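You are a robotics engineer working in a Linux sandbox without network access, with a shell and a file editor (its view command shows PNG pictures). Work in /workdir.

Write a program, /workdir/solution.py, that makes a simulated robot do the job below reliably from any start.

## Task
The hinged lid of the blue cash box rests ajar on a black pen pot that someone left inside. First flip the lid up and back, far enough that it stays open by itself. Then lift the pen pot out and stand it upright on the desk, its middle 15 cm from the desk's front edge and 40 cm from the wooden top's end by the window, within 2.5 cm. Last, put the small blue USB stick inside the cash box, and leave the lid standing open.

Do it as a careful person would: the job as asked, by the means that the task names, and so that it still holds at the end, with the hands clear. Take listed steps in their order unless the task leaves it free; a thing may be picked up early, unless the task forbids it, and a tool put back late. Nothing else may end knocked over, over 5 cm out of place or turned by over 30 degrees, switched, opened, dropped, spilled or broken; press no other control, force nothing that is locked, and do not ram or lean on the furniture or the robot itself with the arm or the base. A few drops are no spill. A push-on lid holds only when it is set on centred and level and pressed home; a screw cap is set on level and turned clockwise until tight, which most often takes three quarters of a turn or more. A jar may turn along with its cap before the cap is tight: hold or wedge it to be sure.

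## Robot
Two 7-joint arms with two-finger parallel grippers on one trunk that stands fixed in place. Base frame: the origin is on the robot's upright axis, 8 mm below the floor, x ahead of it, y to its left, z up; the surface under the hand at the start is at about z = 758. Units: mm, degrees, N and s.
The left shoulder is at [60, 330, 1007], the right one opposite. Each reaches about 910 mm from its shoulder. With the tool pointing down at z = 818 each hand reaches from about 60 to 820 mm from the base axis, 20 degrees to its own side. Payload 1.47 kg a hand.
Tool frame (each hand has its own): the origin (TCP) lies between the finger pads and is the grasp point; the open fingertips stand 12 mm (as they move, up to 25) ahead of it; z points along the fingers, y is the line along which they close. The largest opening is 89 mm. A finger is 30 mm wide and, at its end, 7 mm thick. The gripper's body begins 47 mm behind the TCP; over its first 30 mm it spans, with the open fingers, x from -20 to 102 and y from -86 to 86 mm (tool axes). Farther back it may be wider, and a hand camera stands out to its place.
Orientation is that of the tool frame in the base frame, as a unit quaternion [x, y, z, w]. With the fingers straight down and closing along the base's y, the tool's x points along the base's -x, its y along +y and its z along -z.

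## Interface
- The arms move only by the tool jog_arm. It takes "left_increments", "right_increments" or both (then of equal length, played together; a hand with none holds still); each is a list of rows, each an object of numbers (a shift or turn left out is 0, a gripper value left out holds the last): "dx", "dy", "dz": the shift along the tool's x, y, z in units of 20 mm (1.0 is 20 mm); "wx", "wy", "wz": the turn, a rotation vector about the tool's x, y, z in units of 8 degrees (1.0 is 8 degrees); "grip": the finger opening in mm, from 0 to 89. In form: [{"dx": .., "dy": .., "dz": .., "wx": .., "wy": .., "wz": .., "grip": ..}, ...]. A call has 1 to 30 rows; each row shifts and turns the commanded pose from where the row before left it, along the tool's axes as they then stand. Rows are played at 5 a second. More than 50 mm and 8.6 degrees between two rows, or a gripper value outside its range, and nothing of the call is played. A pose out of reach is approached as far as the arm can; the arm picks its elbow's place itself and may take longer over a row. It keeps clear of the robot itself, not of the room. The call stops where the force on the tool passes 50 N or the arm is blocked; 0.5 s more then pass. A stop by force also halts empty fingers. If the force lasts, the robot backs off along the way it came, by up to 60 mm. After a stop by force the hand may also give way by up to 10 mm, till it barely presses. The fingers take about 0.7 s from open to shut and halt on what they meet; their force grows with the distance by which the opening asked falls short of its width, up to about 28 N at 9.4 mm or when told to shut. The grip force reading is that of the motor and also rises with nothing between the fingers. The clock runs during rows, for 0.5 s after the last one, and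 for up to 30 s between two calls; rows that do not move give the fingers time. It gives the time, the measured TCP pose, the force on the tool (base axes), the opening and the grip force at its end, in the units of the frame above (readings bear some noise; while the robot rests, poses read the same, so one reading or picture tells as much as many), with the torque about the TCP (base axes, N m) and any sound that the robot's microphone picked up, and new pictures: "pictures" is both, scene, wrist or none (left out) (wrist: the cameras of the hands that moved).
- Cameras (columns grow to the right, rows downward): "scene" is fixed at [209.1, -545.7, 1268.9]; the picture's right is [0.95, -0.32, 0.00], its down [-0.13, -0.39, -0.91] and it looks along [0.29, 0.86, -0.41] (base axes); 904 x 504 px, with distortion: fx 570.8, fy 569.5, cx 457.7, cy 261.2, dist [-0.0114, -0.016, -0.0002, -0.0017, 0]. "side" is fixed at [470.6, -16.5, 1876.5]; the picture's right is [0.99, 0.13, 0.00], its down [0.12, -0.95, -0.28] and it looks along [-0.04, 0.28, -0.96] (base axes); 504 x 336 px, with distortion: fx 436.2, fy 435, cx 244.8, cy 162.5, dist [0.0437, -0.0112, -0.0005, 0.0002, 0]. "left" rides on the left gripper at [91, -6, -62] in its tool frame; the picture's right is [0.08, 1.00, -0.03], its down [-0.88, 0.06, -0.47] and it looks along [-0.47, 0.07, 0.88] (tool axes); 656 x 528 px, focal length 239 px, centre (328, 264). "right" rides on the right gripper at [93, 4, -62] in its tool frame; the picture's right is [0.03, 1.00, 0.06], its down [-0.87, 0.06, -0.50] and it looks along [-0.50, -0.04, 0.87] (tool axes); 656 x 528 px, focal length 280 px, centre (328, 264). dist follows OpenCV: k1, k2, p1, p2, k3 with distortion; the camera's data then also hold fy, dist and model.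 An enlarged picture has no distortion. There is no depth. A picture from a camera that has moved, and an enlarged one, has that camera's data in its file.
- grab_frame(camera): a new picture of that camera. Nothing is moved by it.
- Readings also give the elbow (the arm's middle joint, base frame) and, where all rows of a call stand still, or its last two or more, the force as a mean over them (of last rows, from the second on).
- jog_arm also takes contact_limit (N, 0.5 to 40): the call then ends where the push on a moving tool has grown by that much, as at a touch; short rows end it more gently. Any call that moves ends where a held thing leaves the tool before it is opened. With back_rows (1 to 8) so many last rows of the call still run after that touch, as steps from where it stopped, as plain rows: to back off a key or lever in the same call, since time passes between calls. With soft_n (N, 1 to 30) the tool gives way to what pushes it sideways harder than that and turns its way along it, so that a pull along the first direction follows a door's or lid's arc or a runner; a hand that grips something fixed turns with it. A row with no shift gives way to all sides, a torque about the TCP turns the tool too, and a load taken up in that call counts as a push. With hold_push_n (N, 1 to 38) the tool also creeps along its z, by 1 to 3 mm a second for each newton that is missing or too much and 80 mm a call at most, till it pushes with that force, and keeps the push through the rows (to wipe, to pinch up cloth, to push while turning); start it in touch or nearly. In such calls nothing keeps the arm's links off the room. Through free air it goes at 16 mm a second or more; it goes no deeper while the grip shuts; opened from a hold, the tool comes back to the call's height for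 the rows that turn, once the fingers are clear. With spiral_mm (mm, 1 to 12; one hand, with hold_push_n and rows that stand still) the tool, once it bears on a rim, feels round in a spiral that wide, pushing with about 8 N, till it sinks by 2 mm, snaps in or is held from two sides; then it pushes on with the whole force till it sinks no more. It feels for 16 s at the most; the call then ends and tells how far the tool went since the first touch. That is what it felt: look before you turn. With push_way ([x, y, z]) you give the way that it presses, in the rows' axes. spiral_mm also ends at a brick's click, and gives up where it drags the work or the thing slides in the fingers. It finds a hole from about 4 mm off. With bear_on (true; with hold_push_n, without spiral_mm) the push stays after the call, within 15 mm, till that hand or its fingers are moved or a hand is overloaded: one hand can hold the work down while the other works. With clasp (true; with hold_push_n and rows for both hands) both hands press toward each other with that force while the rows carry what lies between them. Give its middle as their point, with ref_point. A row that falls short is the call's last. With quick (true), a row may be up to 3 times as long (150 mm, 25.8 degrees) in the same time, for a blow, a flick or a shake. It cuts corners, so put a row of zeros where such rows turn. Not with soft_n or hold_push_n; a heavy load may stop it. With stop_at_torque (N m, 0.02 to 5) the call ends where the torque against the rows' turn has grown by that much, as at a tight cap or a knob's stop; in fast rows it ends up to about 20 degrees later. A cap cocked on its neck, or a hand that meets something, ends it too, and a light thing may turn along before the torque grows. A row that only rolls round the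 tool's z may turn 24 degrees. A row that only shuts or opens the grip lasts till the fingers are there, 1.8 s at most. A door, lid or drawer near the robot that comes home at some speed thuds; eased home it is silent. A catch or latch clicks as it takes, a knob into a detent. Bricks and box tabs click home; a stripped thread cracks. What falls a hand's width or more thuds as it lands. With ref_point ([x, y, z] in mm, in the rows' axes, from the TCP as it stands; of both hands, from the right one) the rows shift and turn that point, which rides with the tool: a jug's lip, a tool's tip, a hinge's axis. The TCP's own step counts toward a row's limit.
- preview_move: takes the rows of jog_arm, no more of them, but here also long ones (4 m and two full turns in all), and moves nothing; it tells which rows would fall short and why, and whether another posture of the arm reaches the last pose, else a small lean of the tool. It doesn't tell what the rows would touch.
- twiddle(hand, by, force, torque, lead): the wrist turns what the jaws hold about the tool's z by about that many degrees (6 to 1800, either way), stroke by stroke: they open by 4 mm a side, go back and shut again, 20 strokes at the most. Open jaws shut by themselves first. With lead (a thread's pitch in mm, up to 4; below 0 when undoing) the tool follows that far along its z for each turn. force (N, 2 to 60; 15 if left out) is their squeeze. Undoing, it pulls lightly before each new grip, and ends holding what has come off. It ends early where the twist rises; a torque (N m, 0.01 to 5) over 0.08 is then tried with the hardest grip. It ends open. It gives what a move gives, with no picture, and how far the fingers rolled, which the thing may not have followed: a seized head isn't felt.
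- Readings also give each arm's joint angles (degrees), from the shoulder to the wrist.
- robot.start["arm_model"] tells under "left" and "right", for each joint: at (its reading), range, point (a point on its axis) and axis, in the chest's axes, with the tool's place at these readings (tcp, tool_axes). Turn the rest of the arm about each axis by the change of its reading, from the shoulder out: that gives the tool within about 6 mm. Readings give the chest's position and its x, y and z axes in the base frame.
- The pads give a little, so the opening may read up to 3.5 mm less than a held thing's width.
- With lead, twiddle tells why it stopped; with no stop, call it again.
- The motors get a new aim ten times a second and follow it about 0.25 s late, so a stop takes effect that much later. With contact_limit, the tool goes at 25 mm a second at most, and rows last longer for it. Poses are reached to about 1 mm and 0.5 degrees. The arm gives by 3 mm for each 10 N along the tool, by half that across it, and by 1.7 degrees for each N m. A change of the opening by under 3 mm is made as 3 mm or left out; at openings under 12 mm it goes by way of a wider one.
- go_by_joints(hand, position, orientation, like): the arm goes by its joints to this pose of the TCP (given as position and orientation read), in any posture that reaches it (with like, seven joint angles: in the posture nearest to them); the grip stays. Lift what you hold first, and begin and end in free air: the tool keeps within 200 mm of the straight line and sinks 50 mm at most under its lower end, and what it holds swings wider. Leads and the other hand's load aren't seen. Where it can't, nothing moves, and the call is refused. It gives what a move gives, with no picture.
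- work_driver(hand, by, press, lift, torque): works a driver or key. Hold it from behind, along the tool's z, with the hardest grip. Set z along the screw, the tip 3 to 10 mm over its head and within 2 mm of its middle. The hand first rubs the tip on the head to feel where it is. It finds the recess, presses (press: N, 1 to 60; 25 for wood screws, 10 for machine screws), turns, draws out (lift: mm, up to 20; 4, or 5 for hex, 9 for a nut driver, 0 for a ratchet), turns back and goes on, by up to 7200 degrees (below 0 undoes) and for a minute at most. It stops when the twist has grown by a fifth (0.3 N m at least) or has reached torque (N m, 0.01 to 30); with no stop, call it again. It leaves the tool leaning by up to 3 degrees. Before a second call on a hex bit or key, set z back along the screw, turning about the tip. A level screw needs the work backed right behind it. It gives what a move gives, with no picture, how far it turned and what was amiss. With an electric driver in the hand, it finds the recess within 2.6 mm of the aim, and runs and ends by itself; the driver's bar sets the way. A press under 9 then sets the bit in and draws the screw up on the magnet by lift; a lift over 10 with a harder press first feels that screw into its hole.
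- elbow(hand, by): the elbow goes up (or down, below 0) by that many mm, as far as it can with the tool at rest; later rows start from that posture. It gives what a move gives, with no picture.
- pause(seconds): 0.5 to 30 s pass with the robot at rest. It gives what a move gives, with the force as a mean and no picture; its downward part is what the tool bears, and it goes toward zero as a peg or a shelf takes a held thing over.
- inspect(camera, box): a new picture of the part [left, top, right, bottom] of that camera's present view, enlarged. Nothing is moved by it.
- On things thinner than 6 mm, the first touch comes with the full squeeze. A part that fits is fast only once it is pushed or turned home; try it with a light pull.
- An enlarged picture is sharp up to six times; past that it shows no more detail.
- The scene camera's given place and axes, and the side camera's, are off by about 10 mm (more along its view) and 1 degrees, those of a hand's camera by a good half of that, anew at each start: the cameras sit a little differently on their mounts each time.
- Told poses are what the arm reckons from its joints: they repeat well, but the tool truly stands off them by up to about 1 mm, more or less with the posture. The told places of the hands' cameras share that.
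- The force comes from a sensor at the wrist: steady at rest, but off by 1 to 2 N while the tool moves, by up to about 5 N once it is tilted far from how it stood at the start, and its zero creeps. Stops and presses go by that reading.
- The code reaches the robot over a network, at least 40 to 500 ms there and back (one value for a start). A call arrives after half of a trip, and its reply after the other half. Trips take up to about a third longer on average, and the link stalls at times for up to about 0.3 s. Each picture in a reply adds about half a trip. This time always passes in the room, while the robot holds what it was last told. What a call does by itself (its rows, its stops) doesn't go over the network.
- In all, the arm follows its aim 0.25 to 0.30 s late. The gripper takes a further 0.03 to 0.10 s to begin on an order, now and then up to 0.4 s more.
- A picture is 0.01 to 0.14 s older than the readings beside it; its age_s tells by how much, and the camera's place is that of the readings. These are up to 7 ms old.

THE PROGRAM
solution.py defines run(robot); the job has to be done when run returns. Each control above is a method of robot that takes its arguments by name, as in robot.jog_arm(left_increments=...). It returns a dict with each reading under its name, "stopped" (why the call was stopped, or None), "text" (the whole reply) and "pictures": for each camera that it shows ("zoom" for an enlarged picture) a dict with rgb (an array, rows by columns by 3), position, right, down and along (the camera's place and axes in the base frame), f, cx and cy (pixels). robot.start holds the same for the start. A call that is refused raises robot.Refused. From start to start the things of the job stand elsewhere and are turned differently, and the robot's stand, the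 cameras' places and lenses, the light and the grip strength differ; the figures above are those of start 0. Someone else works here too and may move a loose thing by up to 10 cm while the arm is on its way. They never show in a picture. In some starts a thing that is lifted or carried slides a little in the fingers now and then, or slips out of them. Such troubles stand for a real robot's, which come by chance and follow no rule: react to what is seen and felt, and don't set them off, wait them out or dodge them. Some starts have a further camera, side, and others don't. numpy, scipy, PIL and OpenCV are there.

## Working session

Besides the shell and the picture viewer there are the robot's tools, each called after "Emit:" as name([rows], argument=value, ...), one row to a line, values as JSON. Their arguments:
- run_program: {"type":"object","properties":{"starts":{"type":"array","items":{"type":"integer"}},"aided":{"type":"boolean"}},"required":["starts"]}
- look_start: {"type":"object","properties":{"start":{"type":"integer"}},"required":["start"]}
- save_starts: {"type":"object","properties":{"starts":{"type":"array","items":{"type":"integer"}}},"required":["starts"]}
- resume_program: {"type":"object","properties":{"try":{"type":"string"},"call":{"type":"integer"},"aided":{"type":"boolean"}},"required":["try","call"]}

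Start 0 reads:
time_s: 0.0
left_position: [392.8, 244.9, 1114.7]
left_orientation: [0.0, 1.0, 0.0, 0.0]
left_ft_force: [0.0, 0.0, 0.0]
left_torque: [0.0, 0.0, 0.0]
left_gripper_width: 88.7
left_finger_force: 0.2
left_joint angles: [70.5, -35.6, -38.0, 115.8, -21.0, 93.4, -143.3]
left_elbow: [44.7, 470.1, 1269.0]
right_position: [376.2, -108.4, 1165.2]
right_orientation: [0.0, 1.0, 0.0, 0.0]
right_ft_force: [0.0, 0.0, 0.0]
right_torque: [0.0, 0.0, 0.0]
right_gripper_width: 88.7
right_finger_force: 0.1
right_joint angles: [51.8, -15.4, -13.5, 99.6, -3.6, 95.3, -141.6]
right_elbow: [52.0, -360.1, 1303.0]
chest position: [-0.1, -0.1, 1007.1]
chest axes: [[1.0, 0.0002, 0.0], [-0.0002, 1.0, 0.0], [0.0, 0.0, 1.0]]
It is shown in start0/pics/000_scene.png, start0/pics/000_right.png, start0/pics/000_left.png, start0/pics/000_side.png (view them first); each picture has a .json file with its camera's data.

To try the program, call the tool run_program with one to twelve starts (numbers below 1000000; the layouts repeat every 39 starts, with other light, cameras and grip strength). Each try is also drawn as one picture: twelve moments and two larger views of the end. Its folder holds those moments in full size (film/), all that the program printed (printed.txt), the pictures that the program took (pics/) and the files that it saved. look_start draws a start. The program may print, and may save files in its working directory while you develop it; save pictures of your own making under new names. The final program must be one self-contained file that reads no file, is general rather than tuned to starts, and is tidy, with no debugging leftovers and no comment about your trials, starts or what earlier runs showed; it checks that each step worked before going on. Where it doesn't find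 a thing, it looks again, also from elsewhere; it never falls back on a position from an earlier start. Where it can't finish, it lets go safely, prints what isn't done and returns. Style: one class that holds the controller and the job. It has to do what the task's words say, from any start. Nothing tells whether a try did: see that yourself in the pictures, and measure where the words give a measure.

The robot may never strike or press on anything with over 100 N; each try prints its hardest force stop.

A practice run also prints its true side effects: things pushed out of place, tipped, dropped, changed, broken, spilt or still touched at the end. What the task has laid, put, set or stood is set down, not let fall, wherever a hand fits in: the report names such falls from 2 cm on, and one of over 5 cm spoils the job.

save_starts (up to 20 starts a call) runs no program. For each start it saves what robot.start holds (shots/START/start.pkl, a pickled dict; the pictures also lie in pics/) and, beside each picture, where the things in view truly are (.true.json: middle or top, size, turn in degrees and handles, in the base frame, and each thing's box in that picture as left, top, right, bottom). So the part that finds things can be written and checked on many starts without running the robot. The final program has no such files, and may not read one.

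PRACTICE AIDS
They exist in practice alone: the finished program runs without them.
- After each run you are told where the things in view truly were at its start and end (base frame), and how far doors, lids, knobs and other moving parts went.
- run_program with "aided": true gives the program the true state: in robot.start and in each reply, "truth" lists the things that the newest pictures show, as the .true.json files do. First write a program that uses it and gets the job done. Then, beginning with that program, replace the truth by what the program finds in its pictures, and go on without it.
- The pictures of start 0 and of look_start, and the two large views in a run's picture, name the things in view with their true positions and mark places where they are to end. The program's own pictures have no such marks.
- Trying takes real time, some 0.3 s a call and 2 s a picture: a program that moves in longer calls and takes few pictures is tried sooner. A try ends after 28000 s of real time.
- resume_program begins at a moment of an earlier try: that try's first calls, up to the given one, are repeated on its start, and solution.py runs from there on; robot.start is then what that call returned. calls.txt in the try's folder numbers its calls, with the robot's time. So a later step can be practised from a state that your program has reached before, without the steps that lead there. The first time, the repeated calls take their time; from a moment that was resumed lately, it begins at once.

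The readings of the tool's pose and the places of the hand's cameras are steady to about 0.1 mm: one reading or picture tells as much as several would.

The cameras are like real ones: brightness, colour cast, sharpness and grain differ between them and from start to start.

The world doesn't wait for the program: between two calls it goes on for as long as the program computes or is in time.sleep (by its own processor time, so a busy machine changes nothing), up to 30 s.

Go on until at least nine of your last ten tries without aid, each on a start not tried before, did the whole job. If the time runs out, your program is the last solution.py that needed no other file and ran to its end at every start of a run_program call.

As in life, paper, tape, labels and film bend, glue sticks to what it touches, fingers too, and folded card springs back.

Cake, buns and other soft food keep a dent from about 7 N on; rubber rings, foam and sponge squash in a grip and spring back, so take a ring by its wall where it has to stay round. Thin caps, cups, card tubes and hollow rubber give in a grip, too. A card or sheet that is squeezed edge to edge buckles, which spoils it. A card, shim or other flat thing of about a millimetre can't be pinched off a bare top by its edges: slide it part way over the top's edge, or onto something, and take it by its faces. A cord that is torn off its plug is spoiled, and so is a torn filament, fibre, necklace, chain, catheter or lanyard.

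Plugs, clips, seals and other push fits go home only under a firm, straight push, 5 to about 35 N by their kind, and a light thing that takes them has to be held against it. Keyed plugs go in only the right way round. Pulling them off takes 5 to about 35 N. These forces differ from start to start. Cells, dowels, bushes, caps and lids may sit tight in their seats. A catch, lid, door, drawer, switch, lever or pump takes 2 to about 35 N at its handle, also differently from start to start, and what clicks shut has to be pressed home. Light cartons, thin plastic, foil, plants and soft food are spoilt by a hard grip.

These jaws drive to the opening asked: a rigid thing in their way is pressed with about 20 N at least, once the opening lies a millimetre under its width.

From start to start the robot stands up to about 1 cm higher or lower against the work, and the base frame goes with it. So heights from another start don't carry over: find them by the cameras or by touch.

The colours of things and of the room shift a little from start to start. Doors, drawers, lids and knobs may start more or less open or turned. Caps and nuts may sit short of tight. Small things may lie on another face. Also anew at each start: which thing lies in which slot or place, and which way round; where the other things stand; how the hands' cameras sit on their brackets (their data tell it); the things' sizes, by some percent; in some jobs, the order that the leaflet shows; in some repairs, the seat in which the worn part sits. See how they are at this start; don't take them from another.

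```bash
cd /workdir; ls -laR . | head -50; cat start0/pics/*.json; nproc; free -g; python3 -c "import cv2, scipy, numpy; print(cv2.__version__, scipy.__version__, numpy.__version__)"
```

```text
.:
total 16
drwxr-xr-x  4 agent agent 4096 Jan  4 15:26 .
drwxr-xr-x 22 root  root  4096 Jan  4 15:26 ..
drwxr-xr-x  2 agent agent 4096 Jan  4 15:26 pics
drwxr-xr-x  3 agent agent 4096 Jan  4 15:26 start0

./pics:
total 8
drwxr-xr-x 2 agent agent 4096 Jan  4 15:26 .
drwxr-xr-x 4 agent agent 4096 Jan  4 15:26 ..

./start0:
total 12
drwxr-xr-x 3 agent agent 4096 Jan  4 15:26 .
drwxr-xr-x 4 agent agent 4096 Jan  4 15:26 ..
drwxr-xr-x 2 agent agent 4096 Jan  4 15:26 pics

./start0/pics:
total 1636
drwxr-xr-x 2 agent agent   4096 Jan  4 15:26 .
drwxr-xr-x 3 agent agent   4096 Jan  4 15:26 ..
-rw-r--r-- 1 agent agent    196 Jan  1  1970 000_left.json
-rw-r--r-- 1 agent agent 408561 Jan  1  1970 000_left.png
-rw-r--r-- 1 agent agent    198 Jan  1  1970 000_right.json
-rw-r--r-- 1 agent agent 479556 Jan  1  1970 000_right.png
-rw-r--r-- 1 agent agent    274 Jan  1  1970 000_scene.json
-rw-r--r-- 1 agent agent 532276 Jan  1  1970 000_scene.png
-rw-r--r-- 1 agent agent    272 Jan  1  1970 000_side.json
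-rw-r--r-- 1 agent agent 224371 Jan  1  1970 000_side.png
{"position": [301.8, 239.7, 1175.1], "right": [-0.0839, 0.9961, 0.0278], "down": [0.8818, 0.0612, 0.4677], "along": [0.4642, 0.0638, -0.8835], "f": 238.9, "cx": 328.0, "cy": 264.0, "age_s": 0.071}{"position": [282.4, -104.2, 1226.2], "right": [-0.028, 0.9975, -0.0647], "down": [0.8673, 0.0564, 0.4945], "along": [0.4969, -0.0423, -0.8668], "f": 280.2, "cx": 328.0, "cy": 264.0, "age_s": 0.084}{"position": [209.1, -545.7, 1268.9], "right": [0.9474, -0.32, 0.0], "down": [-0.1314, -0.389, -0.9118], "along": [0.2918, 0.8639, -0.4105], "f": 570.8, "cx": 457.7, "cy": 261.2, "fy": 569.5, "dist": [-0.0114, -0.016, -0.0002, -0.0017, 0], "model": "radial", "age_s": 0.064}{"position": [470.6, -16.5, 1876.5], "right": [0.992, 0.1263, 0.0], "down": [0.1213, -0.9531, -0.2774], "along": [-0.035, 0.2752, -0.9608], "f": 436.2, "cx": 244.8, "cy": 162.5, "fy": 435.0, "dist": [0.0437, -0.0112, -0.0005, 0.0002, 0], "model": "radial", "age_s": 0.077}2
               total        used        free      shared  buff/cache   available
Mem:               3           0           3           0           0           3
Swap:              0           0           0
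4.12.0 1.16.1 2.3.5
```

View /workdir/start0/pics/000_scene.png

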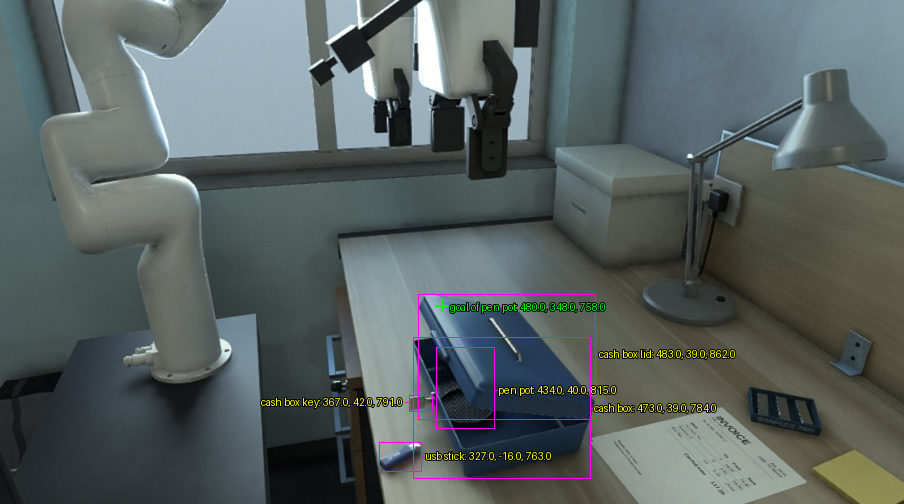

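View /workdir/start0/pics/000_side.png

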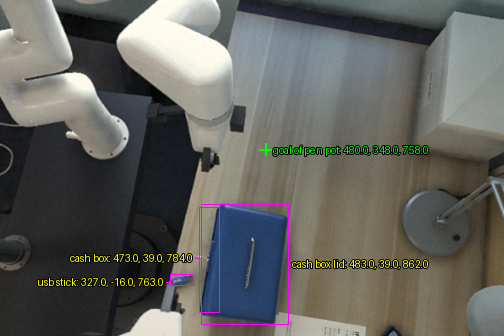

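View /workdir/start0/pics/000_left.png

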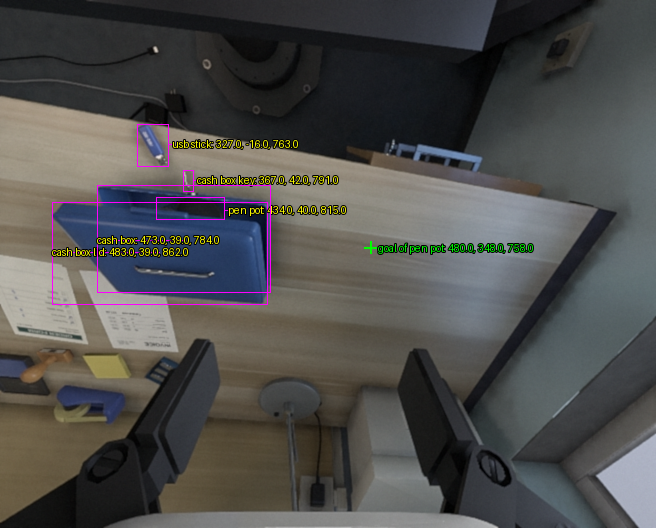

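View /workdir/start0/pics/000_right.png

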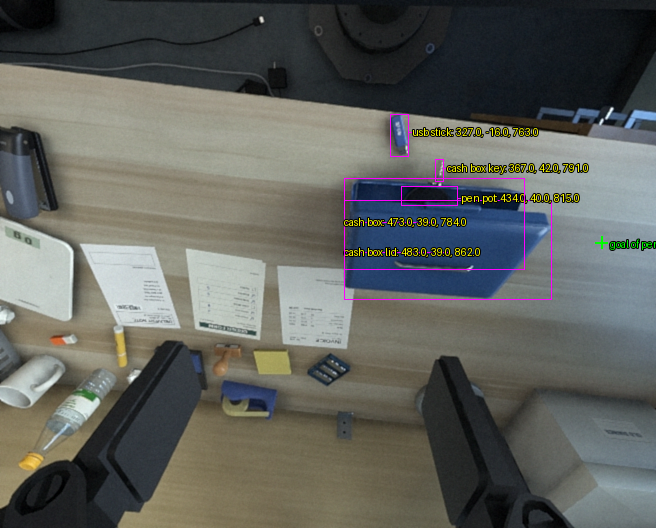

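Emit:
save_starts(starts=[0,1,2,3,4,5,6,7,8,9,10,11,12,13,14,15,16,17,18,19])

```text
shots/0: start.pkl, pics/000_scene.true.json, pics/000_right.true.json, pics/000_left.true.json, pics/000_side.true.json
shots/1: start.pkl, pics/000_scene.true.json, pics/000_right.true.json, pics/000_left.true.json, pics/000_side.true.json
shots/2: start.pkl, pics/000_scene.true.json, pics/000_right.true.json, pics/000_left.true.json, pics/000_side.true.json
shots/3: start.pkl, pics/000_scene.true.json, pics/000_right.true.json, pics/000_left.true.json, pics/000_side.true.json
shots/4: start.pkl, pics/000_scene.true.json, pics/000_right.true.json, pics/000_left.true.json, pics/000_side.true.json
shots/5: start.pkl, pics/000_scene.true.json, pics/000_right.true.json, pics/000_left.true.json, pics/000_side.true.json
shots/6: start.pkl, pics/000_scene.true.json, pics/000_right.true.json, pics/000_left.true.json, pics/000_side.true.json
shots/7: start.pkl, pics/000_scene.true.json, pics/000_right.true.json, pics/000_left.true.json, pics/000_side.true.json
shots/8: start.pkl, pics/000_scene.true.json, pics/000_right.true.json, pics/000_left.true.json, pics/000_side.true.json
shots/9: start.pkl, pics/000_scene.true.json, pics/000_right.true.json, pics/000_left.true.json, pics/000_side.true.json
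shots/10: start.pkl, pics/000_scene.true.json, pics/000_right.true.json, pics/000_left.true.json, pics/000_side.true.json
shots/11: start.pkl, pics/000_scene.true.json, pics/000_right.true.json, pics/000_left.true.json, pics/000_side.true.json
shots/12: start.pkl, pics/000_scene.true.json, pics/000_right.true.json, pics/000_left.true.json, pics/000_side.true.json
shots/13: start.pkl, pics/000_scene.true.json, pics/000_right.true.json, pics/000_left.true.json, pics/000_side.true.json
shots/14: start.pkl, pics/000_scene.true.json, pics/000_right.true.json, pics/000_left.true.json, pics/000_side.true.json
shots/15: start.pkl, pics/000_scene.true.json, pics/000_right.true.json, pics/000_left.true.json, pics/000_side.true.json
shots/16: start.pkl, pics/000_scene.true.json, pics/000_right.true.json, pics/000_left.true.json, pics/000_side.true.json
shots/17: start.pkl, pics/000_scene.true.json, pics/000_right.true.json, pics/000_left.true.json, pics/000_side.true.json
shots/18: start.pkl, pics/000_scene.true.json, pics/000_right.true.json, pics/000_left.true.json, pics/000_side.true.json
shots/19: start.pkl, pics/000_scene.true.json, pics/000_right.true.json, pics/000_left.true.json, pics/000_side.true.json
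```

```bash
cd /workdir; ls shots/0/pics shots/1/pics; cat shots/0/pics/000_scene.true.json; echo; cat shots/0/pics/000_left.true.json; echo; python3 -c "
import pickle
d=pickle.load(open('shots/0/start.pkl','rb'))
for k,v in d.items():
    if k=='pictures':
        for c,p in v.items(): print(c,{a:(b if a!='rgb' else b.shape) for a,b in p.items()})
    else: print(k,':',v)
"
```

```text
shots/0/pics:
000_left.json
000_left.png
000_left.true.json
000_right.json
000_right.png
000_right.true.json
000_scene.json
000_scene.png
000_scene.true.json
000_side.json
000_side.png
000_side.true.json

shots/1/pics:
000_left.json
000_left.png
000_left.true.json
000_right.json
000_right.png
000_right.true.json
000_scene.json
000_scene.png
000_scene.true.json
000_side.json
000_side.png
000_side.true.json
{"time_s": 0.0, "things": [{"name": "cash box lid", "centre": [483.0, 39.0, 862.0], "handles": [[397.0, 41.0, 875.0]], "moves": "turns", "axis": [0.03, 1.0, 0.0], "pivot": [558.0, 36.0, 812.0], "now": 19.3, "shut_open": [0.0, 105.0], "box": [418, 294, 595, 419]}, {"name": "pen pot", "centre": [434.0, 40.0, 815.0], "size": [76.0, 76.0, 106.0], "yaw": -92.0, "tilt": 0, "foot_top_z": [762.0, 868.0], "box": [436, 347, 494, 428]}, {"name": "left desk end", "top": [612.0, 483.0, 758.0], "size": [430.0, 480.0], "yaw": -95.0}, {"name": "usb stick", "centre": [327.0, -16.0, 763.0], "size": [56.0, 17.0, 9.0], "yaw": 21.0, "tilt": 0, "foot_top_z": [758.0, 767.0], "box": [379, 442, 421, 471]}, {"name": "cash box key", "centre": [367.0, 42.0, 791.0], "handles": [[365.0, 42.0, 791.0]], "moves": "turns", "axis": [1.0, -0.03, 0.0], "pivot": [383.0, 42.0, 791.0], "now": 0.0, "shut_open": [0.0, 90.0], "box": [409, 395, 432, 411]}, {"name": "cash box", "centre": [473.0, 39.0, 784.0], "size": [250.0, 168.0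, 53.0], "yaw": -92.0, "tilt": 0, "foot_top_z": [758.0, 811.0], "box": [413, 337, 590, 478]}]}
{"time_s": 0.0, "things": [{"name": "cash box lid", "centre": [483.0, 39.0, 862.0], "handles": [[397.0, 41.0, 875.0]], "moves": "turns", "axis": [0.03, 1.0, 0.0], "pivot": [558.0, 36.0, 812.0], "now": 19.3, "shut_open": [0.0, 105.0], "box": [52, 202, 267, 304]}, {"name": "pen pot", "centre": [434.0, 40.0, 815.0], "size": [76.0, 76.0, 106.0], "yaw": -92.0, "tilt": 0, "foot_top_z": [762.0, 868.0], "box": [156, 197, 224, 219]}, {"name": "left desk end", "top": [612.0, 483.0, 758.0], "size": [430.0, 480.0], "yaw": -95.0}, {"name": "usb stick", "centre": [327.0, -16.0, 763.0], "size": [56.0, 17.0, 9.0], "yaw": 21.0, "tilt": 0, "foot_top_z": [758.0, 767.0], "box": [137, 124, 168, 166]}, {"name": "cash box key", "centre": [367.0, 42.0, 791.0], "handles": [[365.0, 42.0, 791.0]], "moves": "turns", "axis": [1.0, -0.03, 0.0], "pivot": [383.0, 42.0, 791.0], "now": 0.0, "shut_open": [0.0, 90.0], "box": [183, 170, 193, 191]}, {"name": "cash box", "centre": [473.0, 39.0, 784.0], "size": [250.0, 168.0, 53.0], "yaw": -92.0, "tilt": 0, "foot_top_z": [758.0, 811.0], "box": [97, 185, 270, 292]}]}
stopped : None
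text : time_s: 0.0
left_position: [392.8, 244.9, 1114.7]
left_orientation: [0.0, 1.0, 0.0, 0.0]
left_ft_force: [0.0, 0.0, 0.0]
left_torque: [0.0, 0.0, 0.0]
left_gripper_width: 88.7
left_finger_force: 0.2
left_joint angles: [70.5, -35.6, -38.0, 115.8, -21.0, 93.4, -143.3]
left_elbow: [44.7, 470.1, 1269.0]
right_position: [376.2, -108.4, 1165.2]
right_orientation: [0.0, 1.0, 0.0, 0.0]
right_ft_force: [0.0, 0.0, 0.0]
right_torque: [0.0, 0.0, 0.0]
right_gripper_width: 88.7
right_finger_force: 0.1
right_joint angles: [51.8, -15.4, -13.5, 99.6, -3.6, 95.3, -141.6]
right_elbow: [52.0, -360.1, 1303.0]
chest position: [-0.1, -0.1, 1007.1]
chest axes: [[1.0, 0.0002, 0.0], [-0.0002, 1.0, 0.0], [0.0, 0.0, 1.0]]
time_s : 0.0
left_position : [392.8, 244.9, 1114.7]
left_orientation : [0.0, 1.0, 0.0, 0.0]
left_ft_force : [0.0, 0.0, 0.0]
left_torque : [0.0, 0.0, 0.0]
left_gripper_width : 88.7
left_finger_force : 0.2
left_joint angles : [70.5, -35.6, -38.0, 115.8, -21.0, 93.4, -143.3]
left_elbow : [44.7, 470.1, 1269.0]
right_position : [376.2, -108.4, 1165.2]
right_orientation : [0.0, 1.0, 0.0, 0.0]
right_ft_force : [0.0, 0.0, 0.0]
right_torque : [0.0, 0.0, 0.0]
right_gripper_width : 88.7
right_finger_force : 0.1
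right_joint angles : [51.8, -15.4, -13.5, 99.6, -3.6, 95.3, -141.6]
right_elbow : [52.0, -360.1, 1303.0]
chest position : [-0.1, -0.1, 1007.1]
chest axes : [[1.0, 0.0002, 0.0], [-0.0002, 1.0, 0.0], [0.0, 0.0, 1.0]]
scene {'position': array([ 209.1, -545.7, 1268.9]), 'right': array([ 0.9474, -0.32  ,  0.    ]), 'down': array([-0.1314, -0.389 , -0.9118]), 'along': array([ 0.2918,  0.8639, -0.4105]), 'f': 570.8, 'cx': 457.7, 'cy': 261.2, 'fy': 569.5, 'dist': array([-0.0114, -0.016 , -0.0002, -0.0017,  0.    ]), 'model': 'radial', 'age_s': 0.064, 'rgb': (504, 904, 3)}
right {'position': array([ 282.4, -104.2, 1226.2]), 'right': array([-0.028 ,  0.9975, -0.0647]), 'down': array([0.8673, 0.0564, 0.4945]), 'along': array([ 0.4969, -0.0423, -0.8668]), 'f': 280.2, 'cx': 328.0, 'cy': 264.0, 'age_s': 0.084, 'rgb': (528, 656, 3)}
left {'position': array([ 301.8,  239.7, 1175.1]), 'right': array([-0.0839,  0.9961,  0.0278]), 'down': array([0.8818, 0.0612, 0.4677]), 'along': array([ 0.4642,  0.0638, -0.8835]), 'f': 238.9, 'cx': 328.0, 'cy': 264.0, 'age_s': 0.071, 'rgb': (528, 656, 3)}
side {'position': array([ 470.6,  -16.5, 1876.5]), 'right': array([0.992 , 0.1263, 0.    ]), 'down': array([ 0.1213, -0.9531, -0.2774]), 'along': array([-0.035 ,  0.2752, -0.9608]), 'f': 436.2, 'cx': 244.8, 'cy': 162.5, 'fy': 435.0, 'dist': array([ 0.0437, -0.0112, -0.0005,  0.0002,  0.    ]), 'model': 'radial', 'age_s': 0.077, 'rgb': (336, 504, 3)}
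arm_model : {'left': {'at': [70.46, -35.6, -38.01, 115.84, -21.04, 93.39, -143.3], 'range': [[-175.0, 175.0], [-116.0, 118.0], [-175.0, 175.0], [-3.0, 181.0], [-175.0, 175.0], [-95.0, 178.0], [-175.0, 175.0]], 'point': [[60.0, 330.0, 0.0], [60.0, 330.0, 0.0], [2.9, 490.7, 238.3], [44.7, 469.8, 262.3], [332.0, 290.2, 354.5], [332.0, 290.2, 354.5], [392.8, 244.8, 257.4]], 'axis': [[0.0, 0.0, -1.0], [0.9424, 0.3345, 0.0], [0.1947, -0.5485, -0.8131], [0.575, 0.7355, -0.3585], [-0.8001, 0.5971, -0.0583], [0.5981, 0.8014, -0.0001], [0.0008, -0.0005, 1.0]], 'slides': [False, False, False, False, False, False, False], 'tcp': [392.7, 244.8, 107.6], 'tool_axes': [[-1.0, 0.0006, 0.0008], [0.0006, 1.0, 0.0005], [-0.0008, 0.0005, -1.0]]}, 'right': {'at': [51.84, -15.35, -13.52, 99.6, -3.55, 95.28, -141.57], 'range': [[-175.0, 175.0], [-116.0, 118.0], [-175.0, 175.0], [-3.0, 181.0], [-175.0, 175.0], [-95.0, 178.0], [-175.0, 175.0]], 'point': [[60.0, -330.0, 0.0], [60.0, -330.0, 0.0], [12.1, -391.0, 282.5], [52.1, -359.9, 296.1], [316.6, -156.0, 404.9], [316.6, -156.0, 404.9], [376.1, -108.7, 308.0]], 'axis': [[0.0, 0.0, 1.0], [-0.7863, 0.6179, 0.0], [-0.1636, -0.2081, 0.9643], [-0.6252, 0.778, 0.0619], [0.7797, 0.6192, 0.093], [-0.6219, 0.7831, 0.0002], [0.0006, 0.0007, -1.0]], 'slides': [False, False, False, False, False, False, False], 'tcp': [376.2, -108.6, 158.2], 'tool_axes': [[-1.0, -0.0004, -0.0006], [-0.0004, 1.0, 0.0007], [0.0006, 0.0007, -1.0]]}}
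```

Emit:
save_starts(starts=[20,21,22,23,24,25,26,27,28,29,30,31,32,33,34,35,36,37,38,39])

```text
shots/20: start.pkl, pics/000_scene.true.json, pics/000_right.true.json, pics/000_left.true.json, pics/000_side.true.json
shots/21: start.pkl, pics/000_scene.true.json, pics/000_right.true.json, pics/000_left.true.json, pics/000_side.true.json
shots/22: start.pkl, pics/000_scene.true.json, pics/000_right.true.json, pics/000_left.true.json, pics/000_side.true.json
shots/23: start.pkl, pics/000_scene.true.json, pics/000_right.true.json, pics/000_left.true.json, pics/000_side.true.json
shots/24: start.pkl, pics/000_scene.true.json, pics/000_right.true.json, pics/000_left.true.json, pics/000_side.true.json
shots/25: start.pkl, pics/000_scene.true.json, pics/000_right.true.json, pics/000_left.true.json, pics/000_side.true.json
shots/26: start.pkl, pics/000_scene.true.json, pics/000_right.true.json, pics/000_left.true.json, pics/000_side.true.json
shots/27: start.pkl, pics/000_scene.true.json, pics/000_right.true.json, pics/000_left.true.json, pics/000_side.true.json
shots/28: start.pkl, pics/000_scene.true.json, pics/000_right.true.json, pics/000_left.true.json, pics/000_side.true.json
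shots/29: start.pkl, pics/000_scene.true.json, pics/000_right.true.json, pics/000_left.true.json, pics/000_side.true.json
shots/30: start.pkl, pics/000_scene.true.json, pics/000_right.true.json, pics/000_left.true.json, pics/000_side.true.json
shots/31: start.pkl, pics/000_scene.true.json, pics/000_right.true.json, pics/000_left.true.json, pics/000_side.true.json
shots/32: start.pkl, pics/000_scene.true.json, pics/000_right.true.json, pics/000_left.true.json, pics/000_side.true.json
shots/33: start.pkl, pics/000_scene.true.json, pics/000_right.true.json, pics/000_left.true.json, pics/000_side.true.json
shots/34: start.pkl, pics/000_scene.true.json, pics/000_right.true.json, pics/000_left.true.json, pics/000_side.true.json
shots/35: start.pkl, pics/000_scene.true.json, pics/000_right.true.json, pics/000_left.true.json, pics/000_side.true.json
shots/36: start.pkl, pics/000_scene.true.json, pics/000_right.true.json, pics/000_left.true.json, pics/000_side.true.json
shots/37: start.pkl, pics/000_scene.true.json, pics/000_right.true.json, pics/000_left.true.json, pics/000_side.true.json
shots/38: start.pkl, pics/000_scene.true.json, pics/000_right.true.json, pics/000_left.true.json, pics/000_side.true.json
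shots/39: start.pkl, pics/000_scene.true.json, pics/000_right.true.json, pics/000_left.true.json, pics/000_side.true.json
```

```bash
cd /workdir; cat > summ.py <<'E'
import json,glob,pickle,sys
for s in sorted(int(x.split('/')[1]) for x in glob.glob('shots/*')):
    T={}
    for f in glob.glob(f'shots/{s}/pics/*.true.json'):
        for t in json.load(open(f))['things']: T[t['name']]=t
    d=pickle.load(open(f'shots/{s}/start.pkl','rb'))
    g=lambda n,k:T.get(n,{}).get(k)
    i=lambda v: [int(x) for x in v] if v else v
    print(s,'box',i(g('cash box','centre')),i(g('cash box','size')),g('cash box','yaw'),'lid',g('cash box lid','now'),g('cash box lid','shut_open')[1],'pot',i(g('pen pot','centre')),i(g('pen pot','size')),'usb',i(g('usb stick','centre')),i(g('usb stick','size')),g('usb stick','yaw'),g('usb stick','tilt'),'desk',i(g('left desk end','top')),g('left desk end','yaw'),'side' in d['pictures'], set(T)-{'cash box','cash box lid','pen pot','usb stick','left desk end','cash box key'})
E
python3 summ.py
```

```text
0 box [473, 39, 784] [250, 168, 53] -92.0 lid 19.3 105.0 pot [434, 40, 815] [76, 76, 106] usb [327, -16, 763] [56, 17, 9] 21.0 0 desk [612, 483, 758] -95.0 True set()
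1 box [457, -87, 774] [250, 168, 53] -94.0 lid 19.8 105.0 pot [424, -85, 803] [85, 85, 104] usb [437, -316, 752] [55, 17, 9] -91.0 0 desk [570, 364, 748] -91.0 True set()
2 box [457, 40, 779] [250, 168, 53] -94.0 lid 14.2 105.0 pot [423, 42, 804] [80, 80, 96] usb [357, -380, 757] [59, 18, 9] 142.0 0 desk [584, 470, 752] -94.0 True set()
3 box [491, 22, 775] [250, 168, 53] -83.0 lid 11.3 105.0 pot [456, 17, 798] [77, 77, 91] usb [571, -175, 753] [55, 17, 9] 154.0 0 desk [567, 479, 748] -86.0 True set()
4 box None None None lid 19.4 105.0 pot [442, 97, 812] [74, 74, 106] usb [482, -338, 759] [56, 18, 8] -136.0 0 desk [601, 527, 755] -91.0 True set()
5 box [378, 62, 779] [250, 168, 53] -87.0 lid 17.9 105.0 pot [345, 60, 808] [79, 79, 102] usb [377, -105, 757] [57, 18, 9] 5.0 0 desk [451, 506, 753] -86.0 True set()
6 box [383, 132, 767] [250, 168, 53] -79.0 lid 13.3 105.0 pot [352, 127, 792] [82, 82, 93] usb [415, -218, 745] [61, 19, 8] -150.0 0 desk [452, 578, 741] -86.0 True set()
7 box [487, -100, 779] [250, 168, 53] -95.0 lid 19.0 105.0 pot [453, -97, 808] [83, 83, 103] usb [386, -514, 757] [58, 18, 9] 19.0 0 desk [630, 328, 753] -96.0 True set()
8 box None [229, 147] -84.0 lid 10.5 105.0 pot [418, 70, 794] [76, 76, 91] usb [353, -310, 749] [58, 18, 9] 8.0 0 desk [560, 513, 745] -89.0 True set()
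9 box [512, 48, 782] [250, 168, 53] -101.0 lid 17.5 105.0 pot [478, 54, 811] [74, 74, 102] usb [385, -119, 760] [58, 18, 10] 6.0 0 desk [660, 480, 755] -95.0 True set()
10 box [499, 30, 769] [250, 168, 53] -85.0 lid 18.2 105.0 pot [465, 27, 797] [86, 86, 101] usb [475, -363, 747] [60, 19, 10] -62.0 0 desk [632, 477, 742] -93.0 True set()
11 box [456, 89, 772] [250, 168, 53] -89.0 lid 11.6 105.0 pot [426, 88, 795] [77, 77, 91] usb [321, -32, 750] [62, 19, 9] 4.0 0 desk [553, 534, 746] -88.0 True set()
12 box [458, -60, 782] [250, 168, 53] -105.0 lid 12.4 105.0 pot [425, -52, 806] [79, 79, 93] usb [416, -301, 760] [61, 19, 9] -109.0 0 desk [613, 372, 755] -96.0 True set()
13 box [441, -75, 770] [250, 168, 53] -96.0 lid 14.1 105.0 pot [408, -71, 795] [82, 82, 95] usb [291, -457, 748] [56, 18, 9] -90.0 0 desk [566, 352, 743] -93.0 True {'invoice bottom sheet', 'invoice top sheet'}
14 box [377, -83, 771] [250, 168, 53] -94.0 lid 15.8 105.0 pot [346, -81, 797] [84, 84, 97] usb [397, -380, 749] [57, 18, 8] -168.0 0 desk [486, 360, 744] -91.0 True {'order form bottom sheet', 'order form top sheet', 'invoice bottom sheet', 'invoice top sheet'}
15 box [469, -7, 783] [250, 168, 53] -97.0 lid 17.3 105.0 pot [435, -3, 811] [78, 78, 101] usb [442, -470, 762] [56, 17, 9] -87.0 0 desk [610, 426, 757] -96.0 True set()
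16 box [506, 41, 772] [250, 168, 53] -89.0 lid 12.7 105.0 pot [471, 41, 797] [77, 77, 94] usb [462, -191, 750] [55, 17, 9] 166.0 0 desk [596, 488, 746] -89.0 True set()
17 box [480, 45, 775] [250, 168, 53] -101.0 lid 19.9 105.0 pot [445, 52, 805] [79, 79, 106] usb [373, -213, 753] [63, 19, 9] -131.0 0 desk [608, 481, 748] -92.0 True set()
18 box [481, -22, 784] [250, 168, 53] -87.0 lid 20.3 105.0 pot [448, -24, 814] [85, 85, 105] usb [539, -401, 762] [55, 17, 9] 81.0 0 desk [615, 418, 758] -93.0 True set()
19 box [443, -48, 782] [250, 168, 53] -97.0 lid 18.1 105.0 pot [410, -44, 810] [86, 86, 101] usb [473, -426, 759] [59, 18, 8] -96.0 0 desk [590, 376, 755] -95.0 True set()
20 box [446, -31, 776] [250, 168, 53] -84.0 lid 18.8 105.0 pot [412, -35, 805] [84, 84, 102] usb [443, -212, 755] [61, 19, 10] 124.0 0 desk [498, 435, 750] -84.0 True set()
21 box None [229, 147] -89.0 lid 17.3 105.0 pot [441, -105, 804] [79, 79, 100] usb [486, -485, 754] [56, 17, 9] 48.0 0 desk [604, 323, 750] -94.0 True set()
22 box [429, -69, 769] [250, 168, 53] -89.0 lid 17.9 105.0 pot [392, -69, 797] [79, 79, 102] usb [493, -324, 747] [54, 17, 9] 70.0 0 desk [532, 361, 742] -91.0 True set()
23 box None None None lid 13.5 105.0 pot [449, 67, 797] [77, 77, 95] usb [523, -149, 750] [62, 19, 9] 90.0 0 desk [555, 520, 745] -87.0 True set()
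24 box [414, -41, 786] [250, 168, 53] -88.0 lid 16.5 105.0 pot [383, -42, 812] [84, 84, 98] usb [333, -491, 764] [54, 17, 9] 108.0 0 desk [529, 399, 759] -91.0 True set()
25 box [448, -37, 781] [250, 168, 53] -94.0 lid 11.4 105.0 pot [413, -35, 804] [79, 79, 91] usb [356, -339, 759] [58, 18, 9] -86.0 0 desk [600, 398, 754] -96.0 True set()
26 box [456, 124, 781] [250, 168, 53] -89.0 lid 14.3 105.0 pot [423, 123, 806] [84, 84, 95] usb [492, -367, 759] [59, 18, 9] 155.0 0 desk [543, 562, 754] -87.0 True set()
27 box [476, 61, 781] [250, 168, 53] -81.0 lid 19.4 105.0 pot [439, 55, 812] [77, 77, 106] usb [496, -362, 759] [58, 18, 9] 41.0 0 desk [548, 508, 755] -86.0 True set()
28 box [498, -69, 776] [250, 168, 53] -89.0 lid 17.5 105.0 pot [463, -70, 805] [74, 74, 102] usb [544, -503, 754] [55, 17, 9] -124.0 0 desk [611, 373, 750] -91.0 True set()
29 box [399, -35, 769] [250, 168, 53] -82.0 lid 16.7 105.0 pot [365, -40, 796] [84, 84, 98] usb [316, -435, 747] [61, 19, 8] 38.0 0 desk [466, 424, 743] -84.0 True {'invoice bottom sheet', 'invoice top sheet'}
30 box [434, 24, 768] [250, 168, 53] -97.0 lid 15.8 105.0 pot [399, 27, 795] [76, 76, 99] usb [327, -423, 746] [59, 18, 10] 42.0 0 desk [584, 463, 741] -96.0 True set()
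31 box [421, 65, 770] [250, 168, 53] -96.0 lid 19.0 105.0 pot [383, 69, 800] [77, 77, 105] usb [296, -262, 748] [58, 18, 8] -114.0 0 desk [563, 501, 744] -94.0 True set()
32 box [481, 121, 781] [250, 168, 53] -88.0 lid 18.4 105.0 pot [443, 120, 811] [77, 77, 103] usb [478, -227, 759] [59, 18, 9] 136.0 0 desk [570, 572, 755] -87.0 True set()
33 box None [229, 147] -76.0 lid 13.2 105.0 pot [442, -24, 805] [85, 85, 93] usb [453, -444, 759] [55, 17, 9] -54.0 0 desk [528, 434, 754] -83.0 True set()
34 box [485, -96, 783] [250, 168, 53] -86.0 lid 10.9 105.0 pot [449, -97, 806] [76, 76, 91] usb [374, -284, 761] [59, 18, 9] 161.0 0 desk [594, 334, 756] -91.0 True set()
35 box [402, 47, 770] [250, 168, 53] -94.0 lid 19.2 105.0 pot [370, 49, 798] [86, 86, 102] usb [224, -211, 747] [54, 17, 9] -38.0 0 desk [539, 489, 743] -95.0 True set()
36 box [461, 43, 783] [250, 168, 53] -99.0 lid 14.1 105.0 pot [428, 48, 808] [82, 82, 95] usb [502, -354, 761] [61, 19, 10] 107.0 0 desk [604, 472, 756] -94.0 True set()
37 box None [229, 147] -85.0 lid 15.6 105.0 pot [442, 86, 804] [76, 76, 96] usb [484, -408, 757] [54, 17, 9] -117.0 0 desk [549, 535, 752] -87.0 True set()
38 box [495, -71, 774] [250, 168, 53] -96.0 lid 18.8 105.0 pot [458, -66, 804] [77, 77, 104] usb [443, -519, 751] [58, 18, 9] -100.0 0 desk [636, 352, 747] -95.0 True set()
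39 box [473, 39, 784] [250, 168, 53] -92.0 lid 19.3 105.0 pot [434, 40, 815] [76, 76, 106] usb [327, -16, 763] [56, 17, 9] 21.0 0 desk [612, 483, 758] -95.0 True set()
```

```bash
cd /workdir; mkdir -p viz; cat > mont.py <<'E'
import sys,pickle,numpy as np,cv2
cam=sys.argv[1]; ss=[int(x) for x in sys.argv[3:]]; cols=int(sys.argv[2])
ims=[]
for s in ss:
    d=pickle.load(open(f'shots/{s}/start.pkl','rb'))
    im=d['pictures'][cam]['rgb'][:,:,::-1].copy()
    cv2.putText(im,str(s),(5,25),0,0.9,(0,255,255),2); ims.append(im)
while len(ims)%cols: ims.append(ims[0]*0)
cv2.imwrite(f'viz/m_{cam}.png',np.vstack([np.hstack(ims[i:i+cols]) for i in range(0,len(ims),cols)]))
E
python3 mont.py right 3 1 2 3 4 5 6 7 8 9; python3 mont.py left 3 1 2 3 4 5 6 7 8 9; python3 mont.py scene 2 1 2 3 5 6 10; cat shots/8/pics/*true.json; cat shots/14/pics/000_right.true.json
```

```text
{"time_s": 0.0, "things": [{"name": "cash box lid", "centre": [456.0, 73.0, 837.0], "handles": [[370.0, 65.0, 837.0]], "moves": "turns", "axis": [-0.1, 1.0, 0.0], "pivot": [539.0, 81.0, 799.0], "now": 10.5, "shut_open": [0.0, 105.0], "box": [166, 205, 324, 301]}, {"name": "pen pot", "centre": [418.0, 70.0, 794.0], "size": [76.0, 76.0, 91.0], "yaw": -85.0, "tilt": 0, "foot_top_z": [749.0, 839.0], "box": [241, 207, 265, 212]}, {"name": "left desk end", "top": [560.0, 513.0, 745.0], "size": [430.0, 480.0], "yaw": -89.0}, {"name": "usb stick", "centre": [353.0, -310.0, 749.0], "size": [58.0, 18.0, 9.0], "yaw": 8.0, "tilt": 0, "foot_top_z": [745.0, 754.0], "box": [31, 188, 60, 219]}, {"name": "cash box", "top": [453.0, 73.0, 749.0], "size": [229.0, 147.0], "yaw": -84.0}, {"name": "cash box key", "centre": [348.0, 63.0, 778.0], "handles": [[345.0, 63.0, 778.0]], "moves": "turns", "axis": [1.0, 0.1, 0.0], "pivot": [363.0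, 64.0, 778.0], "now": 0.0, "shut_open": [0.0, 90.0], "box": [239, 187, 246, 204]}]}{"time_s": 0.0, "things": [{"name": "cash box lid", "centre": [456.0, 73.0, 837.0], "handles": [[370.0, 65.0, 837.0]], "moves": "turns", "axis": [-0.1, 1.0, 0.0], "pivot": [539.0, 81.0, 799.0], "now": 10.5, "shut_open": [0.0, 105.0], "box": [341, 180, 486, 275]}, {"name": "pen pot", "centre": [418.0, 70.0, 794.0], "size": [76.0, 76.0, 91.0], "yaw": -85.0, "tilt": 0, "foot_top_z": [749.0, 839.0], "box": [387, 187, 406, 194]}, {"name": "left desk end", "top": [560.0, 513.0, 745.0], "size": [430.0, 480.0], "yaw": -89.0}, {"name": "usb stick", "centre": [353.0, -310.0, 749.0], "size": [58.0, 18.0, 9.0], "yaw": 8.0, "tilt": 0, "foot_top_z": [745.0, 754.0], "box": [214, 170, 231, 198]}, {"name": "cash box", "top": [453.0, 73.0, 749.0], "size": [229.0, 147.0], "yaw": -84.0}, {"name": "cash box key", "centre": [348.0, 63.0, 778.0], "handles": [[345.0, 63.0, 778.0]], "moves": "turns", "axis": [1.0, 0.1, 0.0], "pivot": [363.0, 64.0, 778.0], "now": 0.0, "shut_open": [0.0, 90.0], "box": [400, 166, 404, 183]}]}{"time_s": 0.0, "things": [{"name": "cash box lid", "centre": [456.0, 73.0, 837.0], "handles": [[370.0, 65.0, 837.0]], "moves": "turns", "axis": [-0.1, 1.0, 0.0], "pivot": [539.0, 81.0, 799.0], "now": 10.5, "shut_open": [0.0, 105.0], "box": [374, 227, 492, 340]}, {"name": "pen pot", "centre": [418.0, 70.0, 794.0], "size": [76.0, 76.0, 91.0], "yaw": -85.0, "tilt": 0, "foot_top_z": [749.0, 839.0]}, {"name": "left desk end", "top": [560.0, 513.0, 745.0], "size": [430.0, 480.0], "yaw": -89.0}, {"name": "usb stick", "centre": [353.0, -310.0, 749.0], "size": [58.0, 18.0, 9.0], "yaw": 8.0, "tilt": 0, "foot_top_z": [745.0, 754.0], "box": [265, 438, 303, 455]}, {"name": "cash box", "top": [453.0, 73.0, 749.0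], "size": [229.0, 147.0], "yaw": -84.0}, {"name": "cash box key", "centre": [348.0, 63.0, 778.0], "handles": [[345.0, 63.0, 778.0]], "moves": "turns", "axis": [1.0, 0.1, 0.0], "pivot": [363.0, 64.0, 778.0], "now": 0.0, "shut_open": [0.0, 90.0], "box": [380, 282, 386, 290]}]}{"time_s": 0.0, "things": [{"name": "cash box lid", "centre": [456.0, 73.0, 837.0], "handles": [[370.0, 65.0, 837.0]], "moves": "turns", "axis": [-0.1, 1.0, 0.0], "pivot": [539.0, 81.0, 799.0], "now": 10.5, "shut_open": [0.0, 105.0], "box": [230, 153, 323, 191]}, {"name": "pen pot", "centre": [418.0, 70.0, 794.0], "size": [76.0, 76.0, 91.0], "yaw": -85.0, "tilt": 0, "foot_top_z": [749.0, 839.0], "box": [248, 176, 274, 202]}, {"name": "left desk end", "top": [560.0, 513.0, 745.0], "size": [430.0, 480.0], "yaw": -89.0}, {"name": "usb stick", "centre": [353.0, -310.0, 749.0], "size": [58.0, 18.0, 9.0], "yaw": 8.0, "tilt": 0, "foot_top_z": [745.0, 754.0], "box": [286, 284, 317, 301]}, {"name": "cash box", "top": [453.0, 73.0, 749.0], "size": [229.0, 147.0], "yaw": -84.0}, {"name": "cash box key", "centre": [348.0, 63.0, 778.0], "handles": [[345.0, 63.0, 778.0]], "moves": "turns", "axis": [1.0, 0.1, 0.0], "pivot": [363.0, 64.0, 778.0], "now": 0.0, "shut_open": [0.0, 90.0], "box": [234, 189, 244, 197]}]}{"time_s": 0.0, "things": [{"name": "cash box lid", "centre": [385.0, -83.0, 844.0], "handles": [[299.0, -78.0, 852.0]], "moves": "turns", "axis": [0.06, 1.0, 0.0], "pivot": [463.0, -88.0, 799.0], "now": 15.8, "shut_open": [0.0, 105.0], "box": [352, 132, 552, 241]}, {"name": "pen pot", "centre": [346.0, -81.0, 797.0], "size": [84.0, 84.0, 97.0], "yaw": -94.0, "tilt": 0, "foot_top_z": [748.0, 845.0], "box": [413, 132, 436, 136]}, {"name": "left desk end", "top": [486.0, 360.0, 744.0], "size": [430.0, 480.0],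 "yaw": -91.0}, {"name": "usb stick", "centre": [397.0, -380.0, 749.0], "size": [57.0, 18.0, 8.0], "yaw": -168.0, "tilt": 0, "foot_top_z": [744.0, 753.0], "box": [245, 186, 266, 218]}, {"name": "cash box", "top": [377.0, -83.0, 748.0], "size": [229.0, 147.0], "yaw": -94.0}, {"name": "cash box key", "centre": [272.0, -76.0, 777.0], "handles": [[270.0, -76.0, 777.0]], "moves": "turns", "axis": [1.0, -0.06, 0.0], "pivot": [288.0, -77.0, 777.0], "now": 0.0, "shut_open": [0.0, 90.0], "box": [434, 100, 446, 124]}, {"name": "cash box", "centre": [377.0, -83.0, 771.0], "size": [250.0, 168.0, 53.0], "yaw": -94.0, "tilt": 0, "foot_top_z": [744.0, 797.0], "box": [349, 124, 518, 231]}, {"name": "invoice bottom sheet", "centre": [583.0, -261.0, 744.0], "corners": [[692.0, -330.0, 744.0], [684.0, -182.0, 744.0], [474.0, -193.0, 744.0], [482.0, -341.0, 744.0]], "top_z": 745.0, "own_corners": [[474.0, -193.0, 744.0], [482.0, -341.0, 744.0], [692.0, -330.0, 744.0], [684.0, -182.0, 744.0]], "lies_open": 1.0, "box": [285, 231, 352, 309]}, {"name": "invoice top sheet", "centre": [586.0, -258.0, 745.0], "corners": [[693.0, -329.0, 745.0], [689.0, -181.0, 745.0], [479.0, -187.0, 745.0], [483.0, -334.0, 745.0]], "top_z": 745.0, "own_corners": [[479.0, -187.0, 745.0], [483.0, -334.0, 745.0], [693.0, -329.0, 745.0], [689.0, -181.0, 745.0]], "lies_open": 1.0, "box": [288, 233, 359, 311]}, {"name": "order form top sheet", "centre": [577.0, -447.0, 745.0], "corners": [[688.0, -384.0, 745.0], [479.0, -364.0, 745.0], [465.0, -511.0, 745.0], [674.0, -531.0, 745.0]], "top_z": 745.0, "own_corners": [[479.0, -364.0, 745.0], [465.0, -511.0, 745.0], [674.0, -531.0, 745.0], [688.0, -384.0, 745.0]], "lies_open": 1.0, "box": [197, 240, 281, 315]}, {"name": "order form bottom sheet", "centre": [573.0, -451.0,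 744.0], "corners": [[683.0, -385.0, 744.0], [474.0, -370.0, 744.0], [464.0, -518.0, 744.0], [673.0, -532.0, 744.0]], "top_z": 745.0, "own_corners": [[474.0, -370.0, 744.0], [464.0, -518.0, 744.0], [673.0, -532.0, 744.0], [683.0, -385.0, 744.0]], "lies_open": 1.0, "box": [193, 238, 270, 313]}]}
```

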